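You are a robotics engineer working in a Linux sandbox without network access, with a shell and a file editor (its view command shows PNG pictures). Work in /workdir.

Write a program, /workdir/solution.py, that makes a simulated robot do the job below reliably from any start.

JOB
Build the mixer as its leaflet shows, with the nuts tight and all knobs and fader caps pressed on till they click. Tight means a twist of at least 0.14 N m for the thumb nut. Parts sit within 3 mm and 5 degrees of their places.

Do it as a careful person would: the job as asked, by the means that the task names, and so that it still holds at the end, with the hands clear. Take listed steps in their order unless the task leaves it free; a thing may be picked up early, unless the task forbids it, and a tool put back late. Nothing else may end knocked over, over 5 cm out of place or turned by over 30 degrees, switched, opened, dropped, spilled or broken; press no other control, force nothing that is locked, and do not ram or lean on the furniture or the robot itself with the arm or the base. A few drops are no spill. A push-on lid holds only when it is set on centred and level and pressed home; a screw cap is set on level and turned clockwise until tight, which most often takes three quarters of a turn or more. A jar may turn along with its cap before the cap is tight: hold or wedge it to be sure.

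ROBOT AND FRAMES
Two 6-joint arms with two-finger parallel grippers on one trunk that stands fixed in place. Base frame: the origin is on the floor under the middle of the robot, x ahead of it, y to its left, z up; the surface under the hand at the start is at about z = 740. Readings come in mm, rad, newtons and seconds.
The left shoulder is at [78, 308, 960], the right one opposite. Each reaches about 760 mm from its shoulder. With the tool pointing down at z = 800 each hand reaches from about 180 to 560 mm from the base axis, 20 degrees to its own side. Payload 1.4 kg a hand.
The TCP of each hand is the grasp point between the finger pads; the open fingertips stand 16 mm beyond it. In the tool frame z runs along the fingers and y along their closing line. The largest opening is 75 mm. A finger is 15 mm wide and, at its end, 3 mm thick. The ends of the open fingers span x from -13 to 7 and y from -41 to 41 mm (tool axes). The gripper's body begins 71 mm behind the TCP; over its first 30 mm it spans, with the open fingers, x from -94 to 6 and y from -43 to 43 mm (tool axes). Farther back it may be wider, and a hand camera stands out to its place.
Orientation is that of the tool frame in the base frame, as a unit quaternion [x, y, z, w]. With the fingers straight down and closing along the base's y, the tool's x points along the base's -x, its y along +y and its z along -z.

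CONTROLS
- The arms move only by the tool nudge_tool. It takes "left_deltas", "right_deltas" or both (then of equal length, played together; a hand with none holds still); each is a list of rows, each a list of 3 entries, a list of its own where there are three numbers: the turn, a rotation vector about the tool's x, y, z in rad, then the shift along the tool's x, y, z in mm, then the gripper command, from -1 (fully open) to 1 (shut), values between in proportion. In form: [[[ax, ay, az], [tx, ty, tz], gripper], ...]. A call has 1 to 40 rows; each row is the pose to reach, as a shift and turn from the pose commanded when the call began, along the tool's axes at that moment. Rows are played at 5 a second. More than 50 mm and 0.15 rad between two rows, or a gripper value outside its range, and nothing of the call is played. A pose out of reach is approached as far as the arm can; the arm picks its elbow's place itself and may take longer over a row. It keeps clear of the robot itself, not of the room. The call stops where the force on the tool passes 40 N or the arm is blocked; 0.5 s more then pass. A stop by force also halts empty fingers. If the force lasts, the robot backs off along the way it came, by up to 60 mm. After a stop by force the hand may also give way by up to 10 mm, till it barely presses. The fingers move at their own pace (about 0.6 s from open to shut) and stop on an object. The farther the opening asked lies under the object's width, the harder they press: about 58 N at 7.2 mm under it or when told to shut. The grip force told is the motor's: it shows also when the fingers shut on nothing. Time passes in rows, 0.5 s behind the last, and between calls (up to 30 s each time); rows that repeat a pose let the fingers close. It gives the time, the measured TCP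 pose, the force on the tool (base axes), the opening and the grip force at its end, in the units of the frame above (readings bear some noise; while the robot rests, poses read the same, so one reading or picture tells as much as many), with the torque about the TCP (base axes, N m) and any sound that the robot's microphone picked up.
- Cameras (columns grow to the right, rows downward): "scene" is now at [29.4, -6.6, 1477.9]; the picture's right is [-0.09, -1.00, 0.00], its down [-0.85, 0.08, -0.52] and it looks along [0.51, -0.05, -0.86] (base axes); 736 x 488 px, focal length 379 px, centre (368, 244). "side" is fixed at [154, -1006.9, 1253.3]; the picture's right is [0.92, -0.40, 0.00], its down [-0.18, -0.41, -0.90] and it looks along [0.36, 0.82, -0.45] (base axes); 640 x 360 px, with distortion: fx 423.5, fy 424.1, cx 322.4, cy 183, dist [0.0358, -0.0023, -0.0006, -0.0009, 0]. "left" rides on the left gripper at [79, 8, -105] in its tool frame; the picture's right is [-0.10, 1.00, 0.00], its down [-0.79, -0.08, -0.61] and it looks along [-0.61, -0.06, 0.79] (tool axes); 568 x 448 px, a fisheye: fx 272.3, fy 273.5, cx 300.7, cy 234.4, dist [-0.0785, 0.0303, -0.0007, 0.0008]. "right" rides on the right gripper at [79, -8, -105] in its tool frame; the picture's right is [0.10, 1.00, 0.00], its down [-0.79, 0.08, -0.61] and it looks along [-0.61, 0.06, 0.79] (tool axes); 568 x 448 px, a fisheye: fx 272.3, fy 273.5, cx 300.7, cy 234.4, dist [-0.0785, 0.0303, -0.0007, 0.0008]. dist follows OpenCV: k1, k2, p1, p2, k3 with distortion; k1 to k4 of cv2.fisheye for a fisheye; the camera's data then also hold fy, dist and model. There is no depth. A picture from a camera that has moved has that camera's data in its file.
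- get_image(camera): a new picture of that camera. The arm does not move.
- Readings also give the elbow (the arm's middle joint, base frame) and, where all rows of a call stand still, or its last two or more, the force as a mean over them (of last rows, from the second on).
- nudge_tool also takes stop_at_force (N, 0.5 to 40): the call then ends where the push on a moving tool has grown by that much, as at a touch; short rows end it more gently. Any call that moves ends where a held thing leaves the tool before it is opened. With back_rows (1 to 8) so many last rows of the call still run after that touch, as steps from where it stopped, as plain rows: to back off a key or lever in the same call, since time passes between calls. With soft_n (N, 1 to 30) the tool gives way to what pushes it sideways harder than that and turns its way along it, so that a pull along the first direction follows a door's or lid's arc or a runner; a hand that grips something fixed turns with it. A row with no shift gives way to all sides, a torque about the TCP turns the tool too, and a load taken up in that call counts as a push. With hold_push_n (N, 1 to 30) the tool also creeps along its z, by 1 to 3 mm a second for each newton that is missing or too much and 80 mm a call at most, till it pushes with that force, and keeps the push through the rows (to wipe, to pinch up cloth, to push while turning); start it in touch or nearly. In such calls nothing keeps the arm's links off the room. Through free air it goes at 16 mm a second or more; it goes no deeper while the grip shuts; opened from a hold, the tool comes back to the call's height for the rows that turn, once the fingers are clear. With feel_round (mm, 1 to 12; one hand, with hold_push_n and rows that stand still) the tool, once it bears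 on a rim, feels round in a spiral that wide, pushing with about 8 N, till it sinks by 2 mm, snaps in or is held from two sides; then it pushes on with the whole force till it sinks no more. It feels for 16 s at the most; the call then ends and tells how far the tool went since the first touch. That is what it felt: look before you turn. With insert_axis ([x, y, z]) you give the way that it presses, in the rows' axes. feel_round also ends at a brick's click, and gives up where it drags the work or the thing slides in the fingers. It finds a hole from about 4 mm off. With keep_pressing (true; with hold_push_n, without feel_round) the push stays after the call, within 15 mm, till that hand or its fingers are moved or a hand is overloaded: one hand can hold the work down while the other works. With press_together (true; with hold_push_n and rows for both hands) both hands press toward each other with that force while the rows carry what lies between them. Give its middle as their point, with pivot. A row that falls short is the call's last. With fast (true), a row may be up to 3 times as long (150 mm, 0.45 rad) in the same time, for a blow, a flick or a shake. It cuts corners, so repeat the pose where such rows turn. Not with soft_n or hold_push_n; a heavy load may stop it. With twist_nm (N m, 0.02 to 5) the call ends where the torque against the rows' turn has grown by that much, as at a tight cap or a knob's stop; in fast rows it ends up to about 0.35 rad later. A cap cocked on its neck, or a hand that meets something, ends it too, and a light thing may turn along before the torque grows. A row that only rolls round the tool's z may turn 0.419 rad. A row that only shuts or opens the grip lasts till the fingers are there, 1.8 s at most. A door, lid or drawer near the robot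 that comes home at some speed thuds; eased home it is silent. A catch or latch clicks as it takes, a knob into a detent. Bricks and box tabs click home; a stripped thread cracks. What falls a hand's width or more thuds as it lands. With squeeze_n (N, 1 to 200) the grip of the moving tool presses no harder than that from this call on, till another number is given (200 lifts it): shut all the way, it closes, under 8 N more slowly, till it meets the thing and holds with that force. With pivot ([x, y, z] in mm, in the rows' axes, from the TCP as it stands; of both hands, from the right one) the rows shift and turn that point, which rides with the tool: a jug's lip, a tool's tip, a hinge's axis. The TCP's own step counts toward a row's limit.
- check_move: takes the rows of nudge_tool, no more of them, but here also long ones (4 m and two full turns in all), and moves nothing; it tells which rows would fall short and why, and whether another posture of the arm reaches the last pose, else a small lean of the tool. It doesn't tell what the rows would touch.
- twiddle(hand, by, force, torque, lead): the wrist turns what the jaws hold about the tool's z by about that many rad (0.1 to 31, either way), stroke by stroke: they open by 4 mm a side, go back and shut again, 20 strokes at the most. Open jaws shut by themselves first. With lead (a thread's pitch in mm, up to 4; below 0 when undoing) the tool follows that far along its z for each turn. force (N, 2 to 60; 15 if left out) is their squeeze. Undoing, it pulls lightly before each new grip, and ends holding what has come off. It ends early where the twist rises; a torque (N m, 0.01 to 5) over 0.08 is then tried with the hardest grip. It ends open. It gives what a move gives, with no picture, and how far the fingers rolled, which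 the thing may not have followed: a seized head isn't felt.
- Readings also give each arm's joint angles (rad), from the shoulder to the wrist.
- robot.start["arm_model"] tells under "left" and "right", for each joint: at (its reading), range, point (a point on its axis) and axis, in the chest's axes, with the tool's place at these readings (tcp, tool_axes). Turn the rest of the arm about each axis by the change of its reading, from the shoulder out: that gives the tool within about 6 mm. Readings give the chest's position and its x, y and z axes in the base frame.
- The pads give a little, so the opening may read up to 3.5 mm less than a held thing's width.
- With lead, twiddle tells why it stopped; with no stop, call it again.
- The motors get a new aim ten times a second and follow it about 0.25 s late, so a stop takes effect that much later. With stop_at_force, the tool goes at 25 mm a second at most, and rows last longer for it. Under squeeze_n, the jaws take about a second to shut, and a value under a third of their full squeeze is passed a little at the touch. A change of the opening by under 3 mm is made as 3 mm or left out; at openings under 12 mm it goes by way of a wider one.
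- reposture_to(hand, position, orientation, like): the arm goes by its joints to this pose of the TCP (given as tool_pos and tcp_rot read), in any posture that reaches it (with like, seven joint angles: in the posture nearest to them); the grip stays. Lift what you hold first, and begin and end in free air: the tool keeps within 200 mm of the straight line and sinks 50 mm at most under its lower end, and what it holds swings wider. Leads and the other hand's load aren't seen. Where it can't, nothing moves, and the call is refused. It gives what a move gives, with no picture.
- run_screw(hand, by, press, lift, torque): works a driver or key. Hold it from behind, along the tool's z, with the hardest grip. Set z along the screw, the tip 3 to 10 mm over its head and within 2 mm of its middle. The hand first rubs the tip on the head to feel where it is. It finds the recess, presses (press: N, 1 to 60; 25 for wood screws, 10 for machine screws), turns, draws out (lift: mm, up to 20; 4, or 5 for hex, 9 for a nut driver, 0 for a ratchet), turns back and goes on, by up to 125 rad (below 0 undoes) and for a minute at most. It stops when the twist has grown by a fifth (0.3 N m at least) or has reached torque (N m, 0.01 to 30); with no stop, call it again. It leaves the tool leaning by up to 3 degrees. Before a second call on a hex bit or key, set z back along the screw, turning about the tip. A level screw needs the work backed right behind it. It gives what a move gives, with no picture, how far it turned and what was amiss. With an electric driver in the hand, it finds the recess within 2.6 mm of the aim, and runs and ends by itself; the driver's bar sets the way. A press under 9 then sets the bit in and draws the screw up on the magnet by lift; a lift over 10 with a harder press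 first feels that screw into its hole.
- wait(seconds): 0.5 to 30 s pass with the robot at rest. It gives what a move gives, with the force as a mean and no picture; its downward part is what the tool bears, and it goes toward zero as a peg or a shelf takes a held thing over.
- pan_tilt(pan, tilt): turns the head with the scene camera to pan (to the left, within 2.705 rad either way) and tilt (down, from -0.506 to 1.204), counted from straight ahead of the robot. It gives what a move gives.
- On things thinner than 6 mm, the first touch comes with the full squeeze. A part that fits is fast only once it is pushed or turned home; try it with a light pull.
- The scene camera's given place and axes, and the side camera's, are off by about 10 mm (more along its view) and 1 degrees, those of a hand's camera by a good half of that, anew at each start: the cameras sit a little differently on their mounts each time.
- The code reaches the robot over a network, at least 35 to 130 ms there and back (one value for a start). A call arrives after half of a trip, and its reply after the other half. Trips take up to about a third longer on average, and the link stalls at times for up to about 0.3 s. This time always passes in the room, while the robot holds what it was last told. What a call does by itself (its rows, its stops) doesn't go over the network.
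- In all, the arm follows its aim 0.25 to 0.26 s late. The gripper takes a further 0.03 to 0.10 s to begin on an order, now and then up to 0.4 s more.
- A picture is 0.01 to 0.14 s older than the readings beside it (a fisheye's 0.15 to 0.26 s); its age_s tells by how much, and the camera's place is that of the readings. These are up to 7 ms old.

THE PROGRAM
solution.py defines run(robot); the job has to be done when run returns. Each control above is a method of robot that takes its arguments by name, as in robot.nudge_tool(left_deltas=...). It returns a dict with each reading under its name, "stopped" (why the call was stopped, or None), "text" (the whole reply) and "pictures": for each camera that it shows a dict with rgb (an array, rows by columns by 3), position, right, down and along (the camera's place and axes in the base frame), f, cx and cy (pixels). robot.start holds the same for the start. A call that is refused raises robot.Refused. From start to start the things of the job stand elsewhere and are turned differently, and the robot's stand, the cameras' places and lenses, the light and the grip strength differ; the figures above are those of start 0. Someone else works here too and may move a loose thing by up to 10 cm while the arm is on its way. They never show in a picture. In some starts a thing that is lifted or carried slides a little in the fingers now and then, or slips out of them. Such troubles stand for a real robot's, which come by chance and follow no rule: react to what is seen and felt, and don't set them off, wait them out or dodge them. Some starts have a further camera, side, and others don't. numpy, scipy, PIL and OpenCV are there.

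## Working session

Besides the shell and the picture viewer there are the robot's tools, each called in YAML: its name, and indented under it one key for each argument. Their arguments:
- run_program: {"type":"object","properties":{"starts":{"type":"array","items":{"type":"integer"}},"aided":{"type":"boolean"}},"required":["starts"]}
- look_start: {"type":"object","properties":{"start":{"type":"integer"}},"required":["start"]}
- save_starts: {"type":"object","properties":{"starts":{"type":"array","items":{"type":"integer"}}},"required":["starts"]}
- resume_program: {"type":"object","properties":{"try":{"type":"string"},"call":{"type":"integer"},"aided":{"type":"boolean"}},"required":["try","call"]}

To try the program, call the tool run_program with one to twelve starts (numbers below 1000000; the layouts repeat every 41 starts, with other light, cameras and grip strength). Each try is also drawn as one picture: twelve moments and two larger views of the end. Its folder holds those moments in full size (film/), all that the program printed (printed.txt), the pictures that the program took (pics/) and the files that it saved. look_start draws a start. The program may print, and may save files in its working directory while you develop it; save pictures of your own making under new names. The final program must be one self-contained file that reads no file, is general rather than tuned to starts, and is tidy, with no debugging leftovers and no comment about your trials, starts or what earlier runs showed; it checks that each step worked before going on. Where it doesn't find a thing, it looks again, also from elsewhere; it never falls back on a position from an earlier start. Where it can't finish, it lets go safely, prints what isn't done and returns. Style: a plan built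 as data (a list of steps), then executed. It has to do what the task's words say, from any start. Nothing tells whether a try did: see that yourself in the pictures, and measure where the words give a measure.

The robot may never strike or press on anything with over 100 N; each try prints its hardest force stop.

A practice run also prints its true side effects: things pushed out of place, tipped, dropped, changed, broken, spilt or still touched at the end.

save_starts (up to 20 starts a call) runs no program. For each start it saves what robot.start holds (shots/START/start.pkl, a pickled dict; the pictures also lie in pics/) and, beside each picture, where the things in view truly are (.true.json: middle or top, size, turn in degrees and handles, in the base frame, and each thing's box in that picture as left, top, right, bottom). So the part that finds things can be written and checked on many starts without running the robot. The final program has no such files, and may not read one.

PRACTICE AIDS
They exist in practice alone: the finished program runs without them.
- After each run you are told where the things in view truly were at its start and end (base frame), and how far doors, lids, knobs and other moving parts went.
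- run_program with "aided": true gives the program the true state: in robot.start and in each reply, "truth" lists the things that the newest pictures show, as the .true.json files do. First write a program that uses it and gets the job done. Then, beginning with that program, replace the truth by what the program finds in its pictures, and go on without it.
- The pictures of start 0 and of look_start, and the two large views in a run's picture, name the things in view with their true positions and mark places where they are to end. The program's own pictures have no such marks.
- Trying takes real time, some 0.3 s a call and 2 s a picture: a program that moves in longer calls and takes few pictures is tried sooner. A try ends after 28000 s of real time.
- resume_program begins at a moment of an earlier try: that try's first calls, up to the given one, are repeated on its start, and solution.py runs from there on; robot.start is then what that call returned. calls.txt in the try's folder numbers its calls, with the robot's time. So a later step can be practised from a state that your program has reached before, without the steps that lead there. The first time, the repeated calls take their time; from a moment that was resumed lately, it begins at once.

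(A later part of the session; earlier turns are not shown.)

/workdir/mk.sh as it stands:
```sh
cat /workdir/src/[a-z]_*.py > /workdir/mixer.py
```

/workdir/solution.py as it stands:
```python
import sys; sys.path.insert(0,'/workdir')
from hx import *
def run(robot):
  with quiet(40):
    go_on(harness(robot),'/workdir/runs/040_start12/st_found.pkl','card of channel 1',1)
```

```bash
cd /workdir && cat hx.py
```

```text
import json,pickle,time,numpy as np
import mixer as M
from mixer import *
np.set_printoptions(precision=2,suppress=True,linewidth=170)
class Log:
    def __init__(s,robot): s.r=robot; s.start=robot.start; s.Refused=robot.Refused; s.f=open('log.jsonl','w'); s.n=0; s.t=0; s.w('start',{},robot.start); s.last=robot.start
    def w(s,n,k,r):
        d={a:b for a,b in r.items() if a not in('pictures','text')}; d['extra']=extra(r)
        s.f.write(json.dumps({'n':s.n,'call':n,'args':{a:(len(b) if a.endswith('deltas') else b) for a,b in k.items()},'r':d},default=lambda o:o.tolist())+'\n'); s.f.flush()
    def __getattr__(s,n):
        def f(**k):
            r=getattr(s.r,n)(**k); s.n+=1; s.w(n,k,r); s.last=r; s.t=r.get('time',s.t); return r
        return f
def extra(r): return [l[:400] for l in r['text'].split('\n') if l and not l.startswith(('left_','right_','time','chest','head','left joints','right joints','stops so far','stopped in row'))]
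def find(r,n): return [t for t in r['truth'] if t['name']==n]
def say(a,t='',goal=None):
    r=a.rig.robot.last; g=gap_between(a.aim,a.reading) if goal is None else gap_between(goal,a.pose)
    print(t,a.name[0],'#%d'%a.rig.robot.n,'p',a.pose[:3,3].round(1),'e',g[3:].round(1),(g[:3]/DEG).round(1),'F',a.force,'op',a.opening,(r.get('stopped') or '')[8:90],*extra(r))
MODELS={'rack':rack_model()+[b for x in RACK_SLOTS for b in card_model(x==22,x,6)]+GROUND,'case':case_model()+GROUND,'plate':plate_model()+GROUND}
def init(rig,st):
    for n,k,off in(('main card','rack',-22),('mixer case','case',0),('faceplate','plate',0)):
        t=find(st,n)[0]; rig.calibration.put(k,on_table(*t['centre'][:2],t['yaw']*DEG)@shift(off))
    for a in rig.arms: a.find_fingers(Picture(st['pictures'][a.name]))
def see(a,k,slide=40,model=None,others=(),pic=None):
    pic=pic or a.picture(); cal=a.rig.calibration; g=inv(a.camera)@cal.place(k)
    f=locate(pic,model or MODELS[k],g,LOOSE,[a.fingers(),*others],slide); X=inv(a.tool_in_camera)@f.pose
    ok=f.quality>.6 and cal.learn(k,a.reading,a.side,X); W=a.pose@X; d=gap_between(cal.place(k),W)
    print(' see',k,'#%d'%a.rig.robot.n,'q%.2f'%f.quality,len(f.outline),ok,'mis%.0f'%getattr(cal,'misfit',0),'jump',(f.pose@inv(g)@a.tool_in_camera-a.tool_in_camera)[:3,3].round(1),'res',d[3:].round(1),(d[:3]/DEG).round(1))
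    return W
def dump(rig,name,**k):
    st=dict(cal=rig.calibration,arms=[{a:b for a,b in vars(x).items() if a!='rig'} for x in rig.arms],k=k); pickle.dump(st,open(f'st_{name}.pkl','wb')); print('DUMP',name,rig.robot.n)
def restore(robot,path):
    st=pickle.load(open(path,'rb')); rig=Rig.__new__(Rig); rig.robot=robot; rig.calibration=st['cal']; rig.arms=[]
    for d in st['arms']: a=Arm.__new__(Arm); vars(a).update(d); a.rig=rig; rig.arms.append(a)
    rig.left,rig.right=rig.arms; return rig,st['k']
def tip(place,yaw,tilt): return hand_pose(place,yaw*DEG,tilt*DEG)@shift(-1,0,-16)
def held(a,model,guess,t='',pic=None,slide=20):
    pic=pic or a.picture(); f=locate(pic,model,a.tool_in_camera@guess,(.1,.1,.1,10,10,10),[a.fingers()],slide); X=inv(a.tool_in_camera)@f.pose; d=untwist(inv(guess)@X)
    print(' held',t,'#%d'%a.rig.robot.n,'q%.2f'%f.quality,len(f.outline),d[3:].round(1),(d[:3]/DEG).round(1),'world lean',(rotation_vector(inv(levelled(a.pose@X))@a.pose@X)/DEG).round(1)); return X,pic
MODELS['closed']=closed_model()+GROUND
def part_on_table(a,kind,p,yaw=0,slide=30):
    pic=a.picture(); C=a.camera; g=inv(C)@on_table(p[0],p[1],yaw)
    f=locate(pic,PART_MODELS[kind]+GROUND,g,(1e-3,1e-3,.5 if kind=='cap' else 1e-3,30,30,.7),[a.fingers()],slide,roll=0,zoom=0)
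    W=C@f.pose; r=W[:3,3]-C[:3,3]; w=C[:3,3]+r*(740-C[2,3])/r[2]
    f=Fit(pic,PART_MODELS[kind]+GROUND,inv(C)@on_table(w[0],w[1],yaw_of(W)),(1e-3,1e-3,.5 if kind=='cap' else 1e-3,30,30,.7),[a.fingers()],spacing=2,reaches=(4,2.5,2)); W=C@f.pose
    print(' part',kind,'#%d'%a.rig.robot.n,'q%.2f'%f.quality,len(f.outline),W[:3,3].round(1),'moved',(W[:2,3]-p[:2]).round(1),'yaw %.1f'%(yaw_of(W)/DEG)); return levelled(W)
def part_held(a,kind,X,pic=None,sp=(.02,.02,.02,3,3,1)):
    pic=pic or a.picture(); f=Fit(pic,PART_MODELS[kind],a.tool_in_camera@X,sp,[a.fingers()],spacing=2,reaches=(6,4,2.5,2)); Y=inv(a.tool_in_camera)@f.pose; d=untwist(inv(X)@Y)
    print(' held',kind,'#%d'%a.rig.robot.n,'q%.2f'%f.quality,len(f.outline),d[3:].round(1),(d[:3]/DEG).round(1)); return Y,pic
def truly(robot,n,near):
    ts=find(robot.last,n); t=min(ts,key=lambda t:norm(np.subtract(t['centre'][:2],near[:2]))) if ts else None; print(' truth',t and {k:v for k,v in t.items() if k not in('name','size','box')})
import functools,traceback
def trace(robot,cls,names,fmt=None):
    for n in names:
        def wrap_(f,n=n):
            @functools.wraps(f)
            def g(self,*a,**k):
                n0=robot.n
                try: r=f(self,*a,**k)
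                except Exception as e: print(f'[{n0}-{robot.n}] {n} RAISED {e!r}'); raise
                print(f'[{n0}-{robot.n}]',n,*[short(x) for x in a],'->',short(r) if r is not None else ''); return r
            return g
        setattr(cls,n,wrap_(getattr(cls,n)))
def short(x):
    if isinstance(x,Arm): return x.name[0].upper()+'(op%.1f)'%x.opening
    if isinstance(x,Part): return '%s(%.0f,%.0f)'%(x.kind,*x.place)
    if isinstance(x,Transfer): return 'T(%s,%.0f,w%d,tilt%.0f)'%(x.arm.name[0],x.cost,x.width,np.arccos(-x.take[2,2])/DEG)
    if isinstance(x,Load): return x.kind
    if isinstance(x,Seat): return '%s@%d,%d'%(x.kind,*x.home[:2,3])
    if isinstance(x,View): return 'v'+x.arm.name[0]
    if isinstance(x,np.ndarray) and x.shape==(4,4): return '(%.1f,%.1f,%.1f;%.1f)'%(*x[:3,3],yaw_of(x)/DEG)
    if isinstance(x,np.ndarray) and x.ndim==3: return 'path%d>%s'%(len(x),short(x[-1]))
    if isinstance(x,float): return '%.2f'%x
    if isinstance(x,(tuple,list)): return '['+' '.join(short(y) for y in x)+']'
    return str(x)[:60]
def verbose(robot):
    old=Bench.learn
    def learn(self,view,thing,fit):
        before=self.place(thing); ok=old(self,view,thing,fit); W=view.camera@fit.pose; d=gap_between(self.place(thing),W); j=gap_between(before,self.place(thing))
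        if self.table is not None or not ok: print('    see',thing,view.arm.name[0],'#%d'%robot.n,'q%.2f'%fit.quality,len(fit.outline),'' if ok else 'REJECTED','jump',j[3:5].round(1),'res',d[3:].round(1),(d[:3]/DEG).round(1))
        return ok
    Bench.learn=learn
    oc=Rig.call
    def call(self,control,**k):
        r=oc(self,control,**k); e=[x for x in extra(r) if not x.startswith('The grip now')]
        if r.get('stopped') or e: print('    #%d'%robot.n,(r.get('stopped') or '')[:150],*e)
        return r
    Rig.call=call
def keep(w,name):
    pickle.dump(dict(bench={k:v for k,v in vars(w.bench).items() if k!='rig'},arms=[{a:b for a,b in vars(x).items() if a!='rig'} for x in w.rig.arms]),open(f'st_{name}.pkl','wb'))
def revive(cls,robot,path):
    st=pickle.load(open(path,'rb')); w=cls.__new__(cls); rig=w.rig=Rig.__new__(Rig); rig.robot=robot; rig.clicks=0; rig.favourite_roll=0; rig.setbacks=(Trouble,ValueError,getattr(robot,'Refused',Trouble)); rig.calibration=st['bench']['calibration']; rig.arms=[]
    for d in st['arms']: a=Arm.__new__(Arm); vars(a).update(d); a.rig=rig; rig.arms.append(a)
    rig.left,rig.right=rig.arms; w.bench=Bench(rig); vars(w.bench).update(st['bench']); w.planner=Planner(w.bench); return w
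import contextlib,sys
@contextlib.contextmanager
def quiet(tail=3):
    with open('out.txt','w',buffering=1) as f, contextlib.redirect_stdout(f):
        try: yield
        except Exception: traceback.print_exc(file=sys.stdout)
    print(''.join(l[:200].rstrip()+'\n' for l in open('out.txt').readlines()[-tail:]))
def record(robot):
    old=View.__init__; f=open('views.pkl','wb'); cnt=[0]
    def init(self,arm):
        old(self,arm); pickle.dump(dict(n=robot.n,name=arm.name,position=robot.last['pictures'][arm.name]['position'],tool=self.tool,tic=arm.tool_in_camera,opening=arm.opening,tint=arm.table_tint,load=arm.load and (arm.load.kind,arm.load.pose),things={k:arm.rig.calibration.place(k) for k in Calibration.THINGS},truth=robot.last.get('truth')),f); f.flush()
    View.__init__=init

def margins(robot):
    old=Fit.__init__; f=open('q.txt','w',buffering=1); names={'check_card','refit','height_on_pin','take_plate','watch','check_plate','find_part','find_fingers','touch','rest_card','fit_stray'}
    def init(self,*a,**k):
        old(self,*a,**k); fr=sys._getframe(1)
        while fr and fr.f_code.co_name not in names: fr=fr.f_back
        if fr:
            L=fr.f_locals; kind=L.get('kind') or getattr(L.get('seat'),'kind',None) or getattr(L.get('load'),'kind','')
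            print(robot.n,fr.f_code.co_name,kind or '-','%.2f'%self.quality,id(L.get('seat'))%9973,file=f)
    Fit.__init__=init
def harness(robot):
    robot=Log(robot); verbose(robot); record(robot); margins(robot)
    trace(robot,Handling,'rest_card hover pick set_down draw_in drag_case slide_in check_card take_plate lay_plate leave_plate check_plate'.split())
    trace(robot,Assembly,'thread press height_on_pin screw_down free_hands put_back'.split())
    oh=Assembly.touch; ot=Assembly.thread; cur=[None]
    def thread(self,arm,seat): cur[0]=seat; return ot(self,arm,seat)
    def touch(self,arm,goal,case):
        r=oh(self,arm,goal,case); off=r[2][:3,3]-cur[0].top[:3,3]; ac=(inv(case)@goal)[:3,1]; print('    held (%.1f,%.1f,%.1f)'%(off@np.cross(ac,UP),off@ac,off[2])); return r
    Assembly.touch=touch; Assembly.thread=thread
    os_=Bench.survey; ol=Planner.stray_leg; osi=Bench.sight
    def desc(T): return '%s ypr%s'%(apply(T,(0,0,30)).round(1),Rotation.from_matrix(T[:3,:3]).as_euler('ZXY',degrees=True).round(1))
    def leg(self,end):
        arm,h,rest=ol(self,end); T=self.bench.stray@h
        print('LEG #%d'%robot.n,desc(self.bench.stray),arm.name,'y%.0f'%apply(h,(1.2,0,12.5))[1],'dir',h[:3,2].round(2),'tilt%.0f'%(np.arccos(-T[2,2])/DEG),'->',rest is not None and desc(rest)); return arm,h,rest
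    def sight(self,view,thing):
        r=osi(self,view,thing)
        if thing=='card': print('    see card #%d'%robot.n,desc(r))
        return r
    Planner.stray_leg=leg; Bench.sight=sight; ocl=Handling.close_on
    def close_on(self,arm,load):
        ocl(self,arm,load)
        if load.kind=='card': print('    grip #%d'%robot.n,arm.opening)
    Handling.close_on=close_on
    def survey(self):
        os_(self); print('SURVEY #%d'%robot.n,*[k+short(self.place(k)) for k in self.things()],*[short(p) for p in self.parts])
    Bench.survey=survey
    oc=M.carry_out; cnt=[0]
    def carry_out(work,title,*a):
        print('STEP',title,'#%d t%.0f'%(robot.n,robot.t)); keep(work,str(robot.n)); return oc(work,title,*a)
    M.carry_out=carry_out
    return robot
def go_on(robot,path,title,count=99):
    w=revive(Assembly,robot,path)
    for x in w.rig.arms: x.read(robot.start)
    plan=make_plan(); k=[p[0] for p in plan].index(title)
    for step in plan[k:k+count]:
        if not M.carry_out(w,*step): print('GAVE UP',step[0]); w.free_hands(); break
    else: print('built')
def dropper(robot,columns,stop=False):
    """Practice only: opens the fingers once per listed column, just after the card is lifted."""
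    old=Handling.slide_in; todo=set(columns); rng=np.random.default_rng(int(abs(robot.start['left_tool_pos'][0])*10))
    def slide_in(self,arm,seat):
        col=int(np.argmin(abs(np.array(COLUMNS)-seat[0,3])))
        if col in todo:
            todo.discard(col); arm.move(shift(*rng.normal(0,2,2))@arm.pose); arm.load=None; arm.grip(arm.opening+7); print('DROPPED',col,'#%d'%robot.n)
            if stop:
                self.free_hands(); self.bench.survey(); keep(self,'drop'); print('KEPT #%d'%robot.n); raise KeyboardInterrupt
            raise Trouble('the card was dropped on purpose')
        return old(self,arm,seat)
    Handling.slide_in=slide_in
```

```bash
cd /workdir && sh mk.sh && cp mixer.py solution.py && cat src/j_plan.py src/i_parts.py
```

```text
# ---------------------------------------------------------------- the plan

ROLLS = (0.0, 0.8, -0.8, 0.4, -0.4)  # the wrists' favourite roll in each attempt at a step, so that no two are alike
CHANNELS = COLUMNS[:3]


def make_plan():
    """The leaflet's steps: what each is called, the method that does it and that method's arguments."""
    return [
        ("case in front of the robot", Assembly.place_case),
        *[(f"card of channel {k + 1}", Assembly.fit_card, k) for k in range(3)],
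        ("main card", Assembly.fit_card, 3),
        ("faceplate", Assembly.fit_plate),
        *[(f"thumb nut {k + 1}", Assembly.fit_nut, Seat("nut", x, y)) for k, (x, y) in enumerate(STUDS)],
        *[(f"red gain knob {k + 1}", Assembly.fit_knob, Seat("red", x, GAIN_ROW)) for k, x in enumerate(CHANNELS)],
        *[(f"blue tone knob {k + 1}", Assembly.fit_knob, Seat("blue", x, TONE_ROW)) for k, x in enumerate(CHANNELS)],
        ("black main knob", Assembly.fit_knob, Seat("black", COLUMNS[3], MAIN_ROW)),
        ("yellow knob", Assembly.fit_knob, Seat("yellow", COLUMNS[3], GAIN_ROW)),
        *[(f"fader cap {k + 1}", Assembly.fit_knob, Seat("cap", x, FADER_ROW)) for k, x in enumerate(CHANNELS)],
        ("last look", Assembly.inspect),
    ]


def carry_out(work, title, action, *arguments):
    """Does one step; after a setback it frees the hands, looks round again and has another go."""
    for attempt, work.rig.favourite_roll in enumerate(ROLLS):
        try:
            if attempt or work.bench.table is None:
                work.free_hands()
                work.bench.survey()
            action(work, *arguments)
            return True
        except work.rig.setbacks as trouble:
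            print(f"{title}: {trouble}")
    return False


def run(robot):
    work, plan = Assembly(robot), make_plan()
    for done, step in enumerate(plan):
        if not carry_out(work, *step):
            work.give_up()
            print("Not done:", ", ".join(title for title, *_ in plan[done:]))
            return
    print("The mixer is built.")
# ---------------------------------------------------------------- nuts, knobs and caps

HANDOVER = shift(0, -68, PLATE_TOP)  # a free spot on the faceplate that both hands reach
# Where a part is tried on its pin, ahead and aside of where the camera puts the pin, likeliest first.
SEARCH = [(0, 0)] + sorted(((1.2 * (i + j % 2 / 2), 1.0 * j) for i in range(-3, 4) for j in range(-2, 3)),
                           key=lambda offset: np.hypot(offset[0], 1.4 * offset[1]))[:19]
TIGHTENING = (0.22, 0.3)  # N m, at the nut's first stop and at the one that confirms it


class Assembly(Handling):
    """Puts the small parts on the closed mixer."""

    def fetch(self, seat):
        """Takes a part in a grip that suits its seat, by way of the hand-over spot if need be; gives the arm."""
        self.place_case()
        for _ in range(4):
            part, transfer = self.planner.fitting(seat)
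            if np.isfinite(transfer.cost):
                self.pick(part, transfer)
                return transfer.arm
            spot = self.bench.place("case") @ HANDOVER
            options = [(part, self.planner.transfer(part, spot)) for part in self.bench.parts if part.kind == seat.kind]
            part, transfer = min(options, key=lambda option: option[1].cost)
            if np.isfinite(transfer.cost):
                self.pick(part, transfer)
                self.set_down(transfer.arm, spot)
            else:
                self.draw_in(max((part for part, _ in options), key=lambda part: part.weight))
        raise Trouble(f"the {seat.kind} part is out of reach")

    def touch(self, arm, goal, case):
        """Lowers a hand through a goal until its part bears lightly on something, and takes a look.

        Gives the view, the case's pose in it, and the part's pose in the case's frame.
        """
        arm.drop_to(shift(z=4) @ goal)
        for depth in (7, 13):
            arm.move(shift(z=-depth) @ goal, step=2.1, rest=2)
            if gap_between(goal, arm.pose)[5] > 2.5 - depth:
                break
        view = View(arm)
        seen = view.camera @ locate(view.picture, self.bench.model("case") + GROUND, inv(view.camera) @ case,
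                                    (0.005, 0.005, 0.01, 2, 2, 1.5), [view.fingers, *view.held], 8, 0, 0, 1).pose
        return view, seen, inv(seen) @ view.tool @ arm.load.pose

    def thread(self, arm, seat):
        """Slips the part in a hand over its pin; gives the case's pose.

        A first touch beside the hole tells how high the part sits in the fingers, which the camera alone cannot.
        """
        case, pin = self.hover(arm, "case", seat.top, 12, 2.0), seat.top[:3, 3]
        across, make_up = (seat.top @ inv(arm.load.pose))[:3, 1] * [1, 1, 0], np.zeros(3)
        for _ in range(4):
            view, seen, part = self.touch(arm, case @ shift(*4.5 * across + make_up) @ seat.top @ inv(arm.load.pose), case)
            astray = (part[:3, 3] - pin) @ across - 4.5
            make_up -= 0.65 * astray * across
            if abs(astray) < 1.8:
                break
        if abs(astray) > 1.8 or abs(part[2, 3] - pin[2]) > 7:
            raise Trouble(f"the {seat.kind} part does not meet its pin")
        sight = part[:3, 3] + 8 * UP - (inv(seen) @ view.camera)[:3, 3]
        self.refit(view, "case", seen, inv(view.tool) @ seen @ shift(*sight * (pin[2] - part[2, 3]) / sight[2]) @ part)
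        goal, levels = seat.top @ inv(arm.load.pose), [0.0]
        for ahead, aside in SEARCH:
            wanted = ahead * np.cross(across, UP) + aside * across
            off = self.touch(arm, case @ shift(*wanted + make_up) @ goal, case)[2][:3, 3] - pin
            if off[2] < np.median(levels) - (1.15 if seat.kind == "nut" else 4):
                if norm(off[:2]) < 3.5:
                    return case
                break
            levels.append(off[2])
            make_up += 0.7 * np.clip(wanted - off, -2, 2) * [1, 1, 0]
        raise Trouble(f"the {seat.kind} part does not go over its pin")

    def height_on_pin(self, view, case, seat):
        """How far over its seat a picture shows a part, or None. case: the case's pose in the camera's frame."""
        home = case @ seat.home
        others = [view.fingers, (self.bench.model("case", without=seat) + GROUND, case)]
        fits = [Fit(view.picture, PART_MODELS[seat.kind], home, (0.005, 0.005, 0.02, 0.5, 0.5, 8), others, home @ shift(z=z),
                    (4, 3, 2, 2), 2.0) for z in (0, 3, 6)]
        fit = max(fits, key=lambda fit: fit.quality)
        return (inv(home) @ fit.pose)[2, 3] if fit.quality > 0.45 and view.is_coloured_like(seat.kind, fit.pose) else None

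    def leave_on_pin(self, arm, seat):
        """Lets go of a part that is on its pin, and looks whether it has stayed there."""
        self.let_go(arm, arm.opening + 13, 85)
        self.bench.fitted.append(seat)
        if self.height_on_pin(*self.look_at_case(arm), seat) is None:
            if all(self.height_on_pin(*self.look_at_case(other, anew=True), seat) is None for other in self.rig.arms):
                self.bench.fitted.remove(seat)
                raise Trouble(f"the {seat.kind} part has not stayed on its pin")

    def press(self, arm, goal, clicks):
        """Presses down beyond a goal, harder and harder, until the count of clicks has grown."""
        for depth in range(8, 52, 4):
            if self.rig.clicks > clicks or arm.force[2] > 33 or gap_between(goal, arm.pose)[5] < -7:
                break
            if arm.move(shift(z=-depth) @ goal, step=2.1, rest=2)["stopped"]:
                break
        return self.rig.clicks > clicks

    def fit_knob(self, seat):
        """Puts a knob or a fader cap on its pin and presses it on until it clicks."""
        if seat not in self.bench.fitted:
            arm = self.fetch(seat)
            clicks = self.rig.clicks
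            case = self.thread(arm, seat)
            seat.fast = self.press(arm, case @ seat.home @ inv(arm.load.pose), clicks)
            self.leave_on_pin(arm, seat)
        if not seat.fast:
            top = seat.home @ shift(z=max(solid.corners[:, 2].max() for solid in PART_MODELS[seat.kind]))
            arm, hold = self.planner.poke(top)
            self.park(self.rig.other(arm))
            goal = self.hover(arm, "case", top @ hold, 16, 1.0, 0) @ top @ hold
            seat.fast = self.press(arm, goal, self.rig.clicks)
            self.let_go(arm, 0)
        if not seat.fast:
            raise Trouble(f"the {seat.kind} part does not click")

    def fit_nut(self, seat):
        """Starts a thumb nut on its stud, runs it down and tightens it."""
        if seat not in self.bench.fitted:
            arm = self.fetch(seat)
            home = self.thread(arm, seat) @ seat.home
            poses = home @ shift(z=-2) @ turned(np.arange(0, -2.5, -0.13)) @ inv(home) @ arm.pose
            relief = self.bench.obstacles()
            relief[norm(GRID - home[:2, 3], axis=-1) < 16] = PLATE_TOP
            free = (ease(poses, arm.side) > 0) & (clearance(poses, arm.opening + 13, relief) > 0)
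            arm.move(*shift(z=-4) @ poses[:max(np.logical_and.accumulate(free).sum(), 1)], twist_nm=0.3)
            self.leave_on_pin(arm, seat)
        self.screw_down(seat)

    def screw_down(self, seat):
        """Turns a nut stroke by stroke until the twist has risen twice running, and looks whether it is down."""
        arm, hold, angle = self.planner.stroke(seat)
        holds = seat.home @ shift(z=1.5) @ turned(np.linspace(0, -angle, int(angle / 0.135) + 2)) @ hold
        self.park(self.rig.other(arm))
        case = self.hover(arm, "case", holds[0], 22, 1.5, 32)
        arm.lower(case @ holds[0])
        stops = 0
        for _ in range(int(20 * np.pi / angle)):
            aims = [arm.aim_for(T) for T in case @ holds]
            reached = int(np.argmin([norm(gap_between(arm.aim, aim)[:3]) for aim in aims]))
            back = [arm.aim] * 2 + aims[reached::-1] + aims[:1]
            self.rig.play({arm: back + aims[:1] * 2}, [32] * len(back) + [0] * 2, squeeze_n=200)
            if not 14 < arm.opening < 22:
                raise Trouble("the fingers missed the nut")
            reply = self.rig.play({arm: aims + aims[-1:]}, twist_nm=TIGHTENING[stops])
            stops = stops + 1 if "torque grew" in (reply["stopped"] or "") else 0
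            if stops == len(TIGHTENING):
                break
        self.let_go(arm, 32, 85)
        height = self.height_on_pin(*self.look_at_case(arm), seat)
        seat.fast = stops == len(TIGHTENING) and height is not None and height < 2.5
        if not seat.fast:
            raise Trouble("the nut is not tight")

    def inspect(self):
        """Looks the finished mixer over with both hands and takes them out of the way."""
        unseen = list(self.bench.fitted)
        for arm in self.rig.arms:
            view, case = self.look_at_case(arm, anew=True)
            heights = {seat: self.height_on_pin(view, case, seat) for seat in unseen}
            unseen = [seat for seat, height in heights.items() if height is None or height > 3.5]
            self.park(arm)
        if unseen:
            raise Trouble("not seen in place: " + ", ".join(seat.kind for seat in unseen))

    def free_hands(self):
        """Puts down whatever the hands hold and parks them."""
        for arm in self.rig.arms:
            if arm.load:
                self.put_back(arm)
            elif arm.pose[2, 3] < TABLE + CRUISE - 15:
                self.let_go(arm, max(arm.width, min(arm.opening + 13, FULL_OPENING)))
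        for arm in self.rig.arms:
            self.park(arm)

    def give_up(self):
        """Frees the hands; what cannot be put back is lowered until it touches, and left there."""
        try:
            self.free_hands()
        except self.rig.setbacks:
            for arm in self.rig.arms:
                if arm.load:
                    arm.load = None
                    arm.move(shift(z=TABLE + 10 - arm.pose[2, 3]) @ arm.pose, step=4, stop_at_force=15)
                arm.grip(min(arm.opening + 13, FULL_OPENING))
                arm.move(backed(arm.pose, 40), step=10)

    def put_back(self, arm):
        bench, load = self.bench, arm.load
        arm.relax()
        if load.kind == "card":
            self.rest_card(arm, self.planner.rest_for_card(arm))
        elif load.kind == "plate":
            now, place = levelled(arm.pose @ load.pose), bench.place("plate")
            height = OVER_CASE if now[2, 3] > TABLE + 8 else 0.0
            now[2, 3] = TABLE
            paths = [glide(now, place, turn) for turn in turns_between(now, place)]
            self.carry_plate(arm, max(paths, key=lambda path: min(ease(path @ inv(load.pose), arm.side).min(), 0)), height)
            self.leave_plate(arm, place)
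        else:
            arm.rise(95)
            self.set_down(arm, self.planner.spot_for(arm))
```

run_program:
  starts: [41,42,45,46]

```text
start 41: the program ran to its end; ended at 2222 s after 1082 calls; force stops 0; side effects: none; picture: runs/042_start41/film.png
truly, at the start (base frame, mm): mixer case middle [610.0, -85.0, 770.0], turned 85.0 degrees; channel card middle [631.0, 248.0, 776.0], turned -92.0 degrees; channel card middle [627.0, 116.0, 776.0], turned -92.0 degrees; channel card middle [629.0, 204.0, 776.0], turned -92.0 degrees; main card middle [628.0, 160.0, 776.0], turned -92.0 degrees; faceplate middle [660.0, -494.0, 758.0], turned -61.0 degrees; thumb nut middle [385.0, -99.0, 746.0], turned -27.0 degrees; thumb nut middle [387.0, 224.0, 746.0], turned 61.0 degrees; thumb nut middle [439.0, -151.0, 746.0], turned 87.0 degrees; thumb nut middle [468.0, -368.0, 746.0], turned 169.0 degrees; red knob middle [432.0, 250.0, 749.0], turned 65.0 degrees; red knob middle [435.0, 160.0, 749.0], turned -9.0 degrees; red knob middle [473.0, -208.0, 749.0], turned 107.0 degrees; blue knob middle [502.0, 291.0, 749.0], turned 120.0 degrees; blue knob middle [473.0, -452.0, 749.0], turned 177.0 degrees; blue knob middle [472.0, -289.0, 749.0], turned 170.0 degrees
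truly, at the end (base frame, mm): mixer case middle [424.0, 4.0, 770.0], turned -93.0 degrees; channel card middle [427.0, 73.0, 778.0], turned -93.0 degrees; channel card middle [423.0, -19.0, 778.0], turned -93.0 degrees; channel card middle [425.0, 27.0, 778.0], turned -93.0 degrees; main card middle [421.0, -65.0, 778.0], turned -93.0 degrees; faceplate middle [424.0, 5.0, 808.0], turned -93.0 degrees; thumb nut middle [505.0, 111.0, 799.0], turned 0.0 degrees; thumb nut middle [353.0, 118.0, 799.0], turned 59.0 degrees; thumb nut middle [343.0, -104.0, 799.0], turned 168.0 degrees; thumb nut middle [495.0, -110.0, 799.0], turned -178.0 degrees; red knob middle [477.0, 24.0, 803.0], turned -71.0 degrees; red knob middle [479.0, 70.0, 803.0], turned 52.0 degrees; red knob middle [475.0, -21.0, 803.0], turned -61.0 degrees; blue knob middle [441.0, 72.0, 803.0], turned 89.0 degrees; blue knob middle [437.0, -19.0, 803.0], turned -50.0 degrees; blue knob middle [439.0, 26.0, 803.0], turned -42.0 degrees
thumb nut 4: the nut part does not go over its pin
The mixer is built.

start 42: the program ran to its end; ended at 2021 s after 977 calls; force stops 0; side effects: none; picture: runs/042_start42/film.png
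truly, at the start (base frame, mm): mixer case middle [572.0, 108.0, 770.0], turned -79.0 degrees; channel card middle [529.0, 442.0, 776.0], turned -90.0 degrees; channel card middle [528.0, 310.0, 776.0], turned -90.0 degrees; channel card middle [528.0, 398.0, 776.0], turned -90.0 degrees; main card middle [528.0, 354.0, 776.0], turned -90.0 degrees; faceplate middle [541.0, -284.0, 758.0], turned -98.0 degrees; thumb nut middle [703.0, 504.0, 746.0], turned -38.0 degrees; thumb nut middle [343.0, 424.0, 746.0], turned 132.0 degrees; thumb nut middle [374.0, 194.0, 746.0], turned -152.0 degrees; thumb nut middle [337.0, -208.0, 746.0], turned -106.0 degrees; red knob middle [327.0, 269.0, 749.0], turned 23.0 degrees; red knob middle [419.0, 278.0, 749.0], turned -171.0 degrees; red knob middle [378.0, -21.0, 749.0], turned 4.0 degrees; blue knob middle [557.0, 506.0, 749.0], turned -95.0 degrees; blue knob middle [590.0, -108.0, 749.0], turned -139.0 degrees; blue knob middle [388.0, 361.0, 749.0], turned 122.0 degrees
truly, at the end (base frame, mm): mixer case middle [405.0, 22.0, 770.0], turned -86.0 degrees; channel card middle [400.0, 91.0, 778.0], turned -86.0 degrees; channel card middle [406.0, -2.0, 778.0], turned -86.0 degrees; channel card middle [403.0, 44.0, 778.0], turned -86.0 degrees; main card middle [409.0, -47.0, 778.0], turned -86.0 degrees; faceplate middle [404.0, 21.0, 808.0], turned -86.0 degrees; thumb nut middle [488.0, -84.0, 799.0], turned -118.0 degrees; thumb nut middle [473.0, 137.0, 799.0], turned 78.0 degrees; thumb nut middle [322.0, 127.0, 799.0], turned -79.0 degrees; thumb nut middle [336.0, -94.0, 799.0], turned -162.0 degrees; red knob middle [455.0, 48.0, 803.0], turned -64.0 degrees; red knob middle [452.0, 94.0, 803.0], turned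 164.0 degrees; red knob middle [458.0, 2.0, 803.0], turned 100.0 degrees; blue knob middle [420.0, -1.0, 803.0], turned -151.0 degrees; blue knob middle [417.0, 45.0, 803.0], turned -12.0 degrees; blue knob middle [414.0, 92.0, 803.0], turned 80.0 degrees
thumb nut 1: the fingers missed the nut
thumb nut 3: the nut part does not go over its pin
The mixer is built.

start 45: the program ran to its end; ended at 145 s after 112 calls; force stops 0; side effects: none; picture: runs/042_start45/film.png
truly, at the start (base frame, mm): mixer case middle [675.0, -14.0, 770.0], turned -95.0 degrees; channel card middle [650.0, 355.0, 776.0], turned -89.0 degrees; channel card middle [653.0, 223.0, 776.0], turned -89.0 degrees; channel card middle [651.0, 311.0, 776.0], turned -89.0 degrees; main card middle [652.0, 267.0, 776.0], turned -89.0 degrees; faceplate middle [760.0, -406.0, 758.0], turned 40.0 degrees; thumb nut middle [444.0, 172.0, 746.0], turned -15.0 degrees; thumb nut middle [479.0, 123.0, 746.0], turned 175.0 degrees; thumb nut middle [439.0, 23.0, 746.0], turned 36.0 degrees; thumb nut middle [451.0, -285.0, 746.0], turned 57.0 degrees; red knob middle [427.0, 128.0, 749.0], turned 143.0 degrees; red knob middle [532.0, 392.0, 749.0], turned 116.0 degrees; red knob middle [493.0, -247.0, 749.0], turned -136.0 degrees; blue knob middle [440.0, -162.0, 749.0], turned 127.0 degrees; blue knob middle [521.0, -59.0, 749.0], turned -40.0 degrees; blue knob middle [444.0, -49.0, 749.0], turned 83.0 degrees
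truly, at the end (base frame, mm): mixer case middle [675.0, -14.0, 770.0], turned -95.0 degrees; channel card middle [650.0, 355.0, 776.0], turned -89.0 degrees; channel card middle [653.0, 223.0, 776.0], turned -89.0 degrees; channel card middle [651.0, 311.0, 776.0], turned -89.0 degrees; main card middle [652.0, 267.0, 776.0], turned -89.0 degrees; faceplate middle [760.0, -406.0, 758.0], turned 40.0 degrees; thumb nut middle [444.0, 172.0, 746.0], turned -15.0 degrees; thumb nut middle [479.0, 123.0, 746.0], turned 175.0 degrees; thumb nut middle [439.0, 23.0, 746.0], turned 36.0 degrees; thumb nut middle [451.0, -285.0, 746.0], turned 57.0 degrees; red knob middle [427.0, 128.0, 749.0], turned 143.0 degrees; red knob middle [532.0, 392.0, 749.0], turned 116.0 degrees; red knob middle [493.0, -247.0, 749.0], turned -136.0 degrees; blue knob middle [440.0, -162.0, 749.0], turned 127.0 degrees; blue knob middle [521.0, -59.0, 749.0], turned -40.0 degrees; blue knob middle [444.0, -49.0, 749.0], turned 83.0 degrees
case in front of the robot: the plate is not to be seen
case in front of the robot: the plate is not to be seen
case in front of the robot: the plate is not to be seen
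case in front of the robot: the plate is not to be seen
case in front of the robot: the plate is not to be seen
Not done: case in front of the robot, card of channel 1, card of channel 2, card of channel 3, main card, faceplate, thumb nut 1, thumb nut 2, thumb nut 3, thumb nut 4, red gain knob 1, red gain knob 2, red gain knob 3, blue tone knob 1, blue tone knob 2, blue tone knob 3, black main knob, yellow knob, fader cap 1, fader cap 2, fader cap 3, last look

start 46: the program ran to its end; ended at 2092 s after 988 calls; force stops 0; side effects: none; picture: runs/042_start46/film.png
truly, at the start (base frame, mm): mixer case middle [626.0, 53.0, 770.0], turned -86.0 degrees; channel card middle [626.0, 402.0, 776.0], turned -85.0 degrees; channel card middle [638.0, 271.0, 776.0], turned -85.0 degrees; channel card middle [630.0, 358.0, 776.0], turned -85.0 degrees; main card middle [634.0, 314.0, 776.0], turned -85.0 degrees; faceplate middle [576.0, -275.0, 758.0], turned 89.0 degrees; thumb nut middle [457.0, 367.0, 746.0], turned 121.0 degrees; thumb nut middle [428.0, 69.0, 746.0], turned 86.0 degrees; thumb nut middle [368.0, -291.0, 746.0], turned 98.0 degrees; thumb nut middle [457.0, -428.0, 746.0], turned 6.0 degrees; red knob middle [494.0, 91.0, 749.0], turned -37.0 degrees; red knob middle [413.0, 399.0, 749.0], turned 107.0 degrees; red knob middle [408.0, -56.0, 749.0], turned 88.0 degrees; blue knob middle [575.0, 480.0, 749.0], turned -149.0 degrees; blue knob middle [585.0, -121.0, 749.0], turned -100.0 degrees; blue knob middle [514.0, 520.0, 749.0], turned -3.0 degrees
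truly, at the end (base frame, mm): mixer case middle [449.0, 15.0, 770.0], turned -88.0 degrees; channel card middle [446.0, 83.0, 778.0], turned -88.0 degrees; channel card middle [449.0, -9.0, 778.0], turned -88.0 degrees; channel card middle [448.0, 37.0, 778.0], turned -88.0 degrees; main card middle [451.0, -54.0, 778.0], turned -88.0 degrees; faceplate middle [449.0, 14.0, 808.0], turned -88.0 degrees; thumb nut middle [368.0, 123.0, 799.0], turned 108.0 degrees; thumb nut middle [529.0, -93.0, 799.0], turned 132.0 degrees; thumb nut middle [520.0, 129.0, 799.0], turned 171.0 degrees; thumb nut middle [377.0, -99.0, 799.0], turned -10.0 degrees; red knob middle [500.0, 39.0, 803.0], turned 86.0 degrees; red knob middle [498.0, 85.0, 803.0], turned 140.0 degrees; red knob middle [501.0, -7.0, 803.0], turned 90.0 degrees; blue knob middle [463.0, -8.0, 803.0], turned 152.0 degrees; blue knob middle [462.0, 38.0, 803.0], turned -113.0 degrees; blue knob middle [460.0, 84.0, 803.0], turned 15.0 degrees
case in front of the robot: the nut part is not where it was
case in front of the robot: the case stuck on its way
The mixer is built.
```

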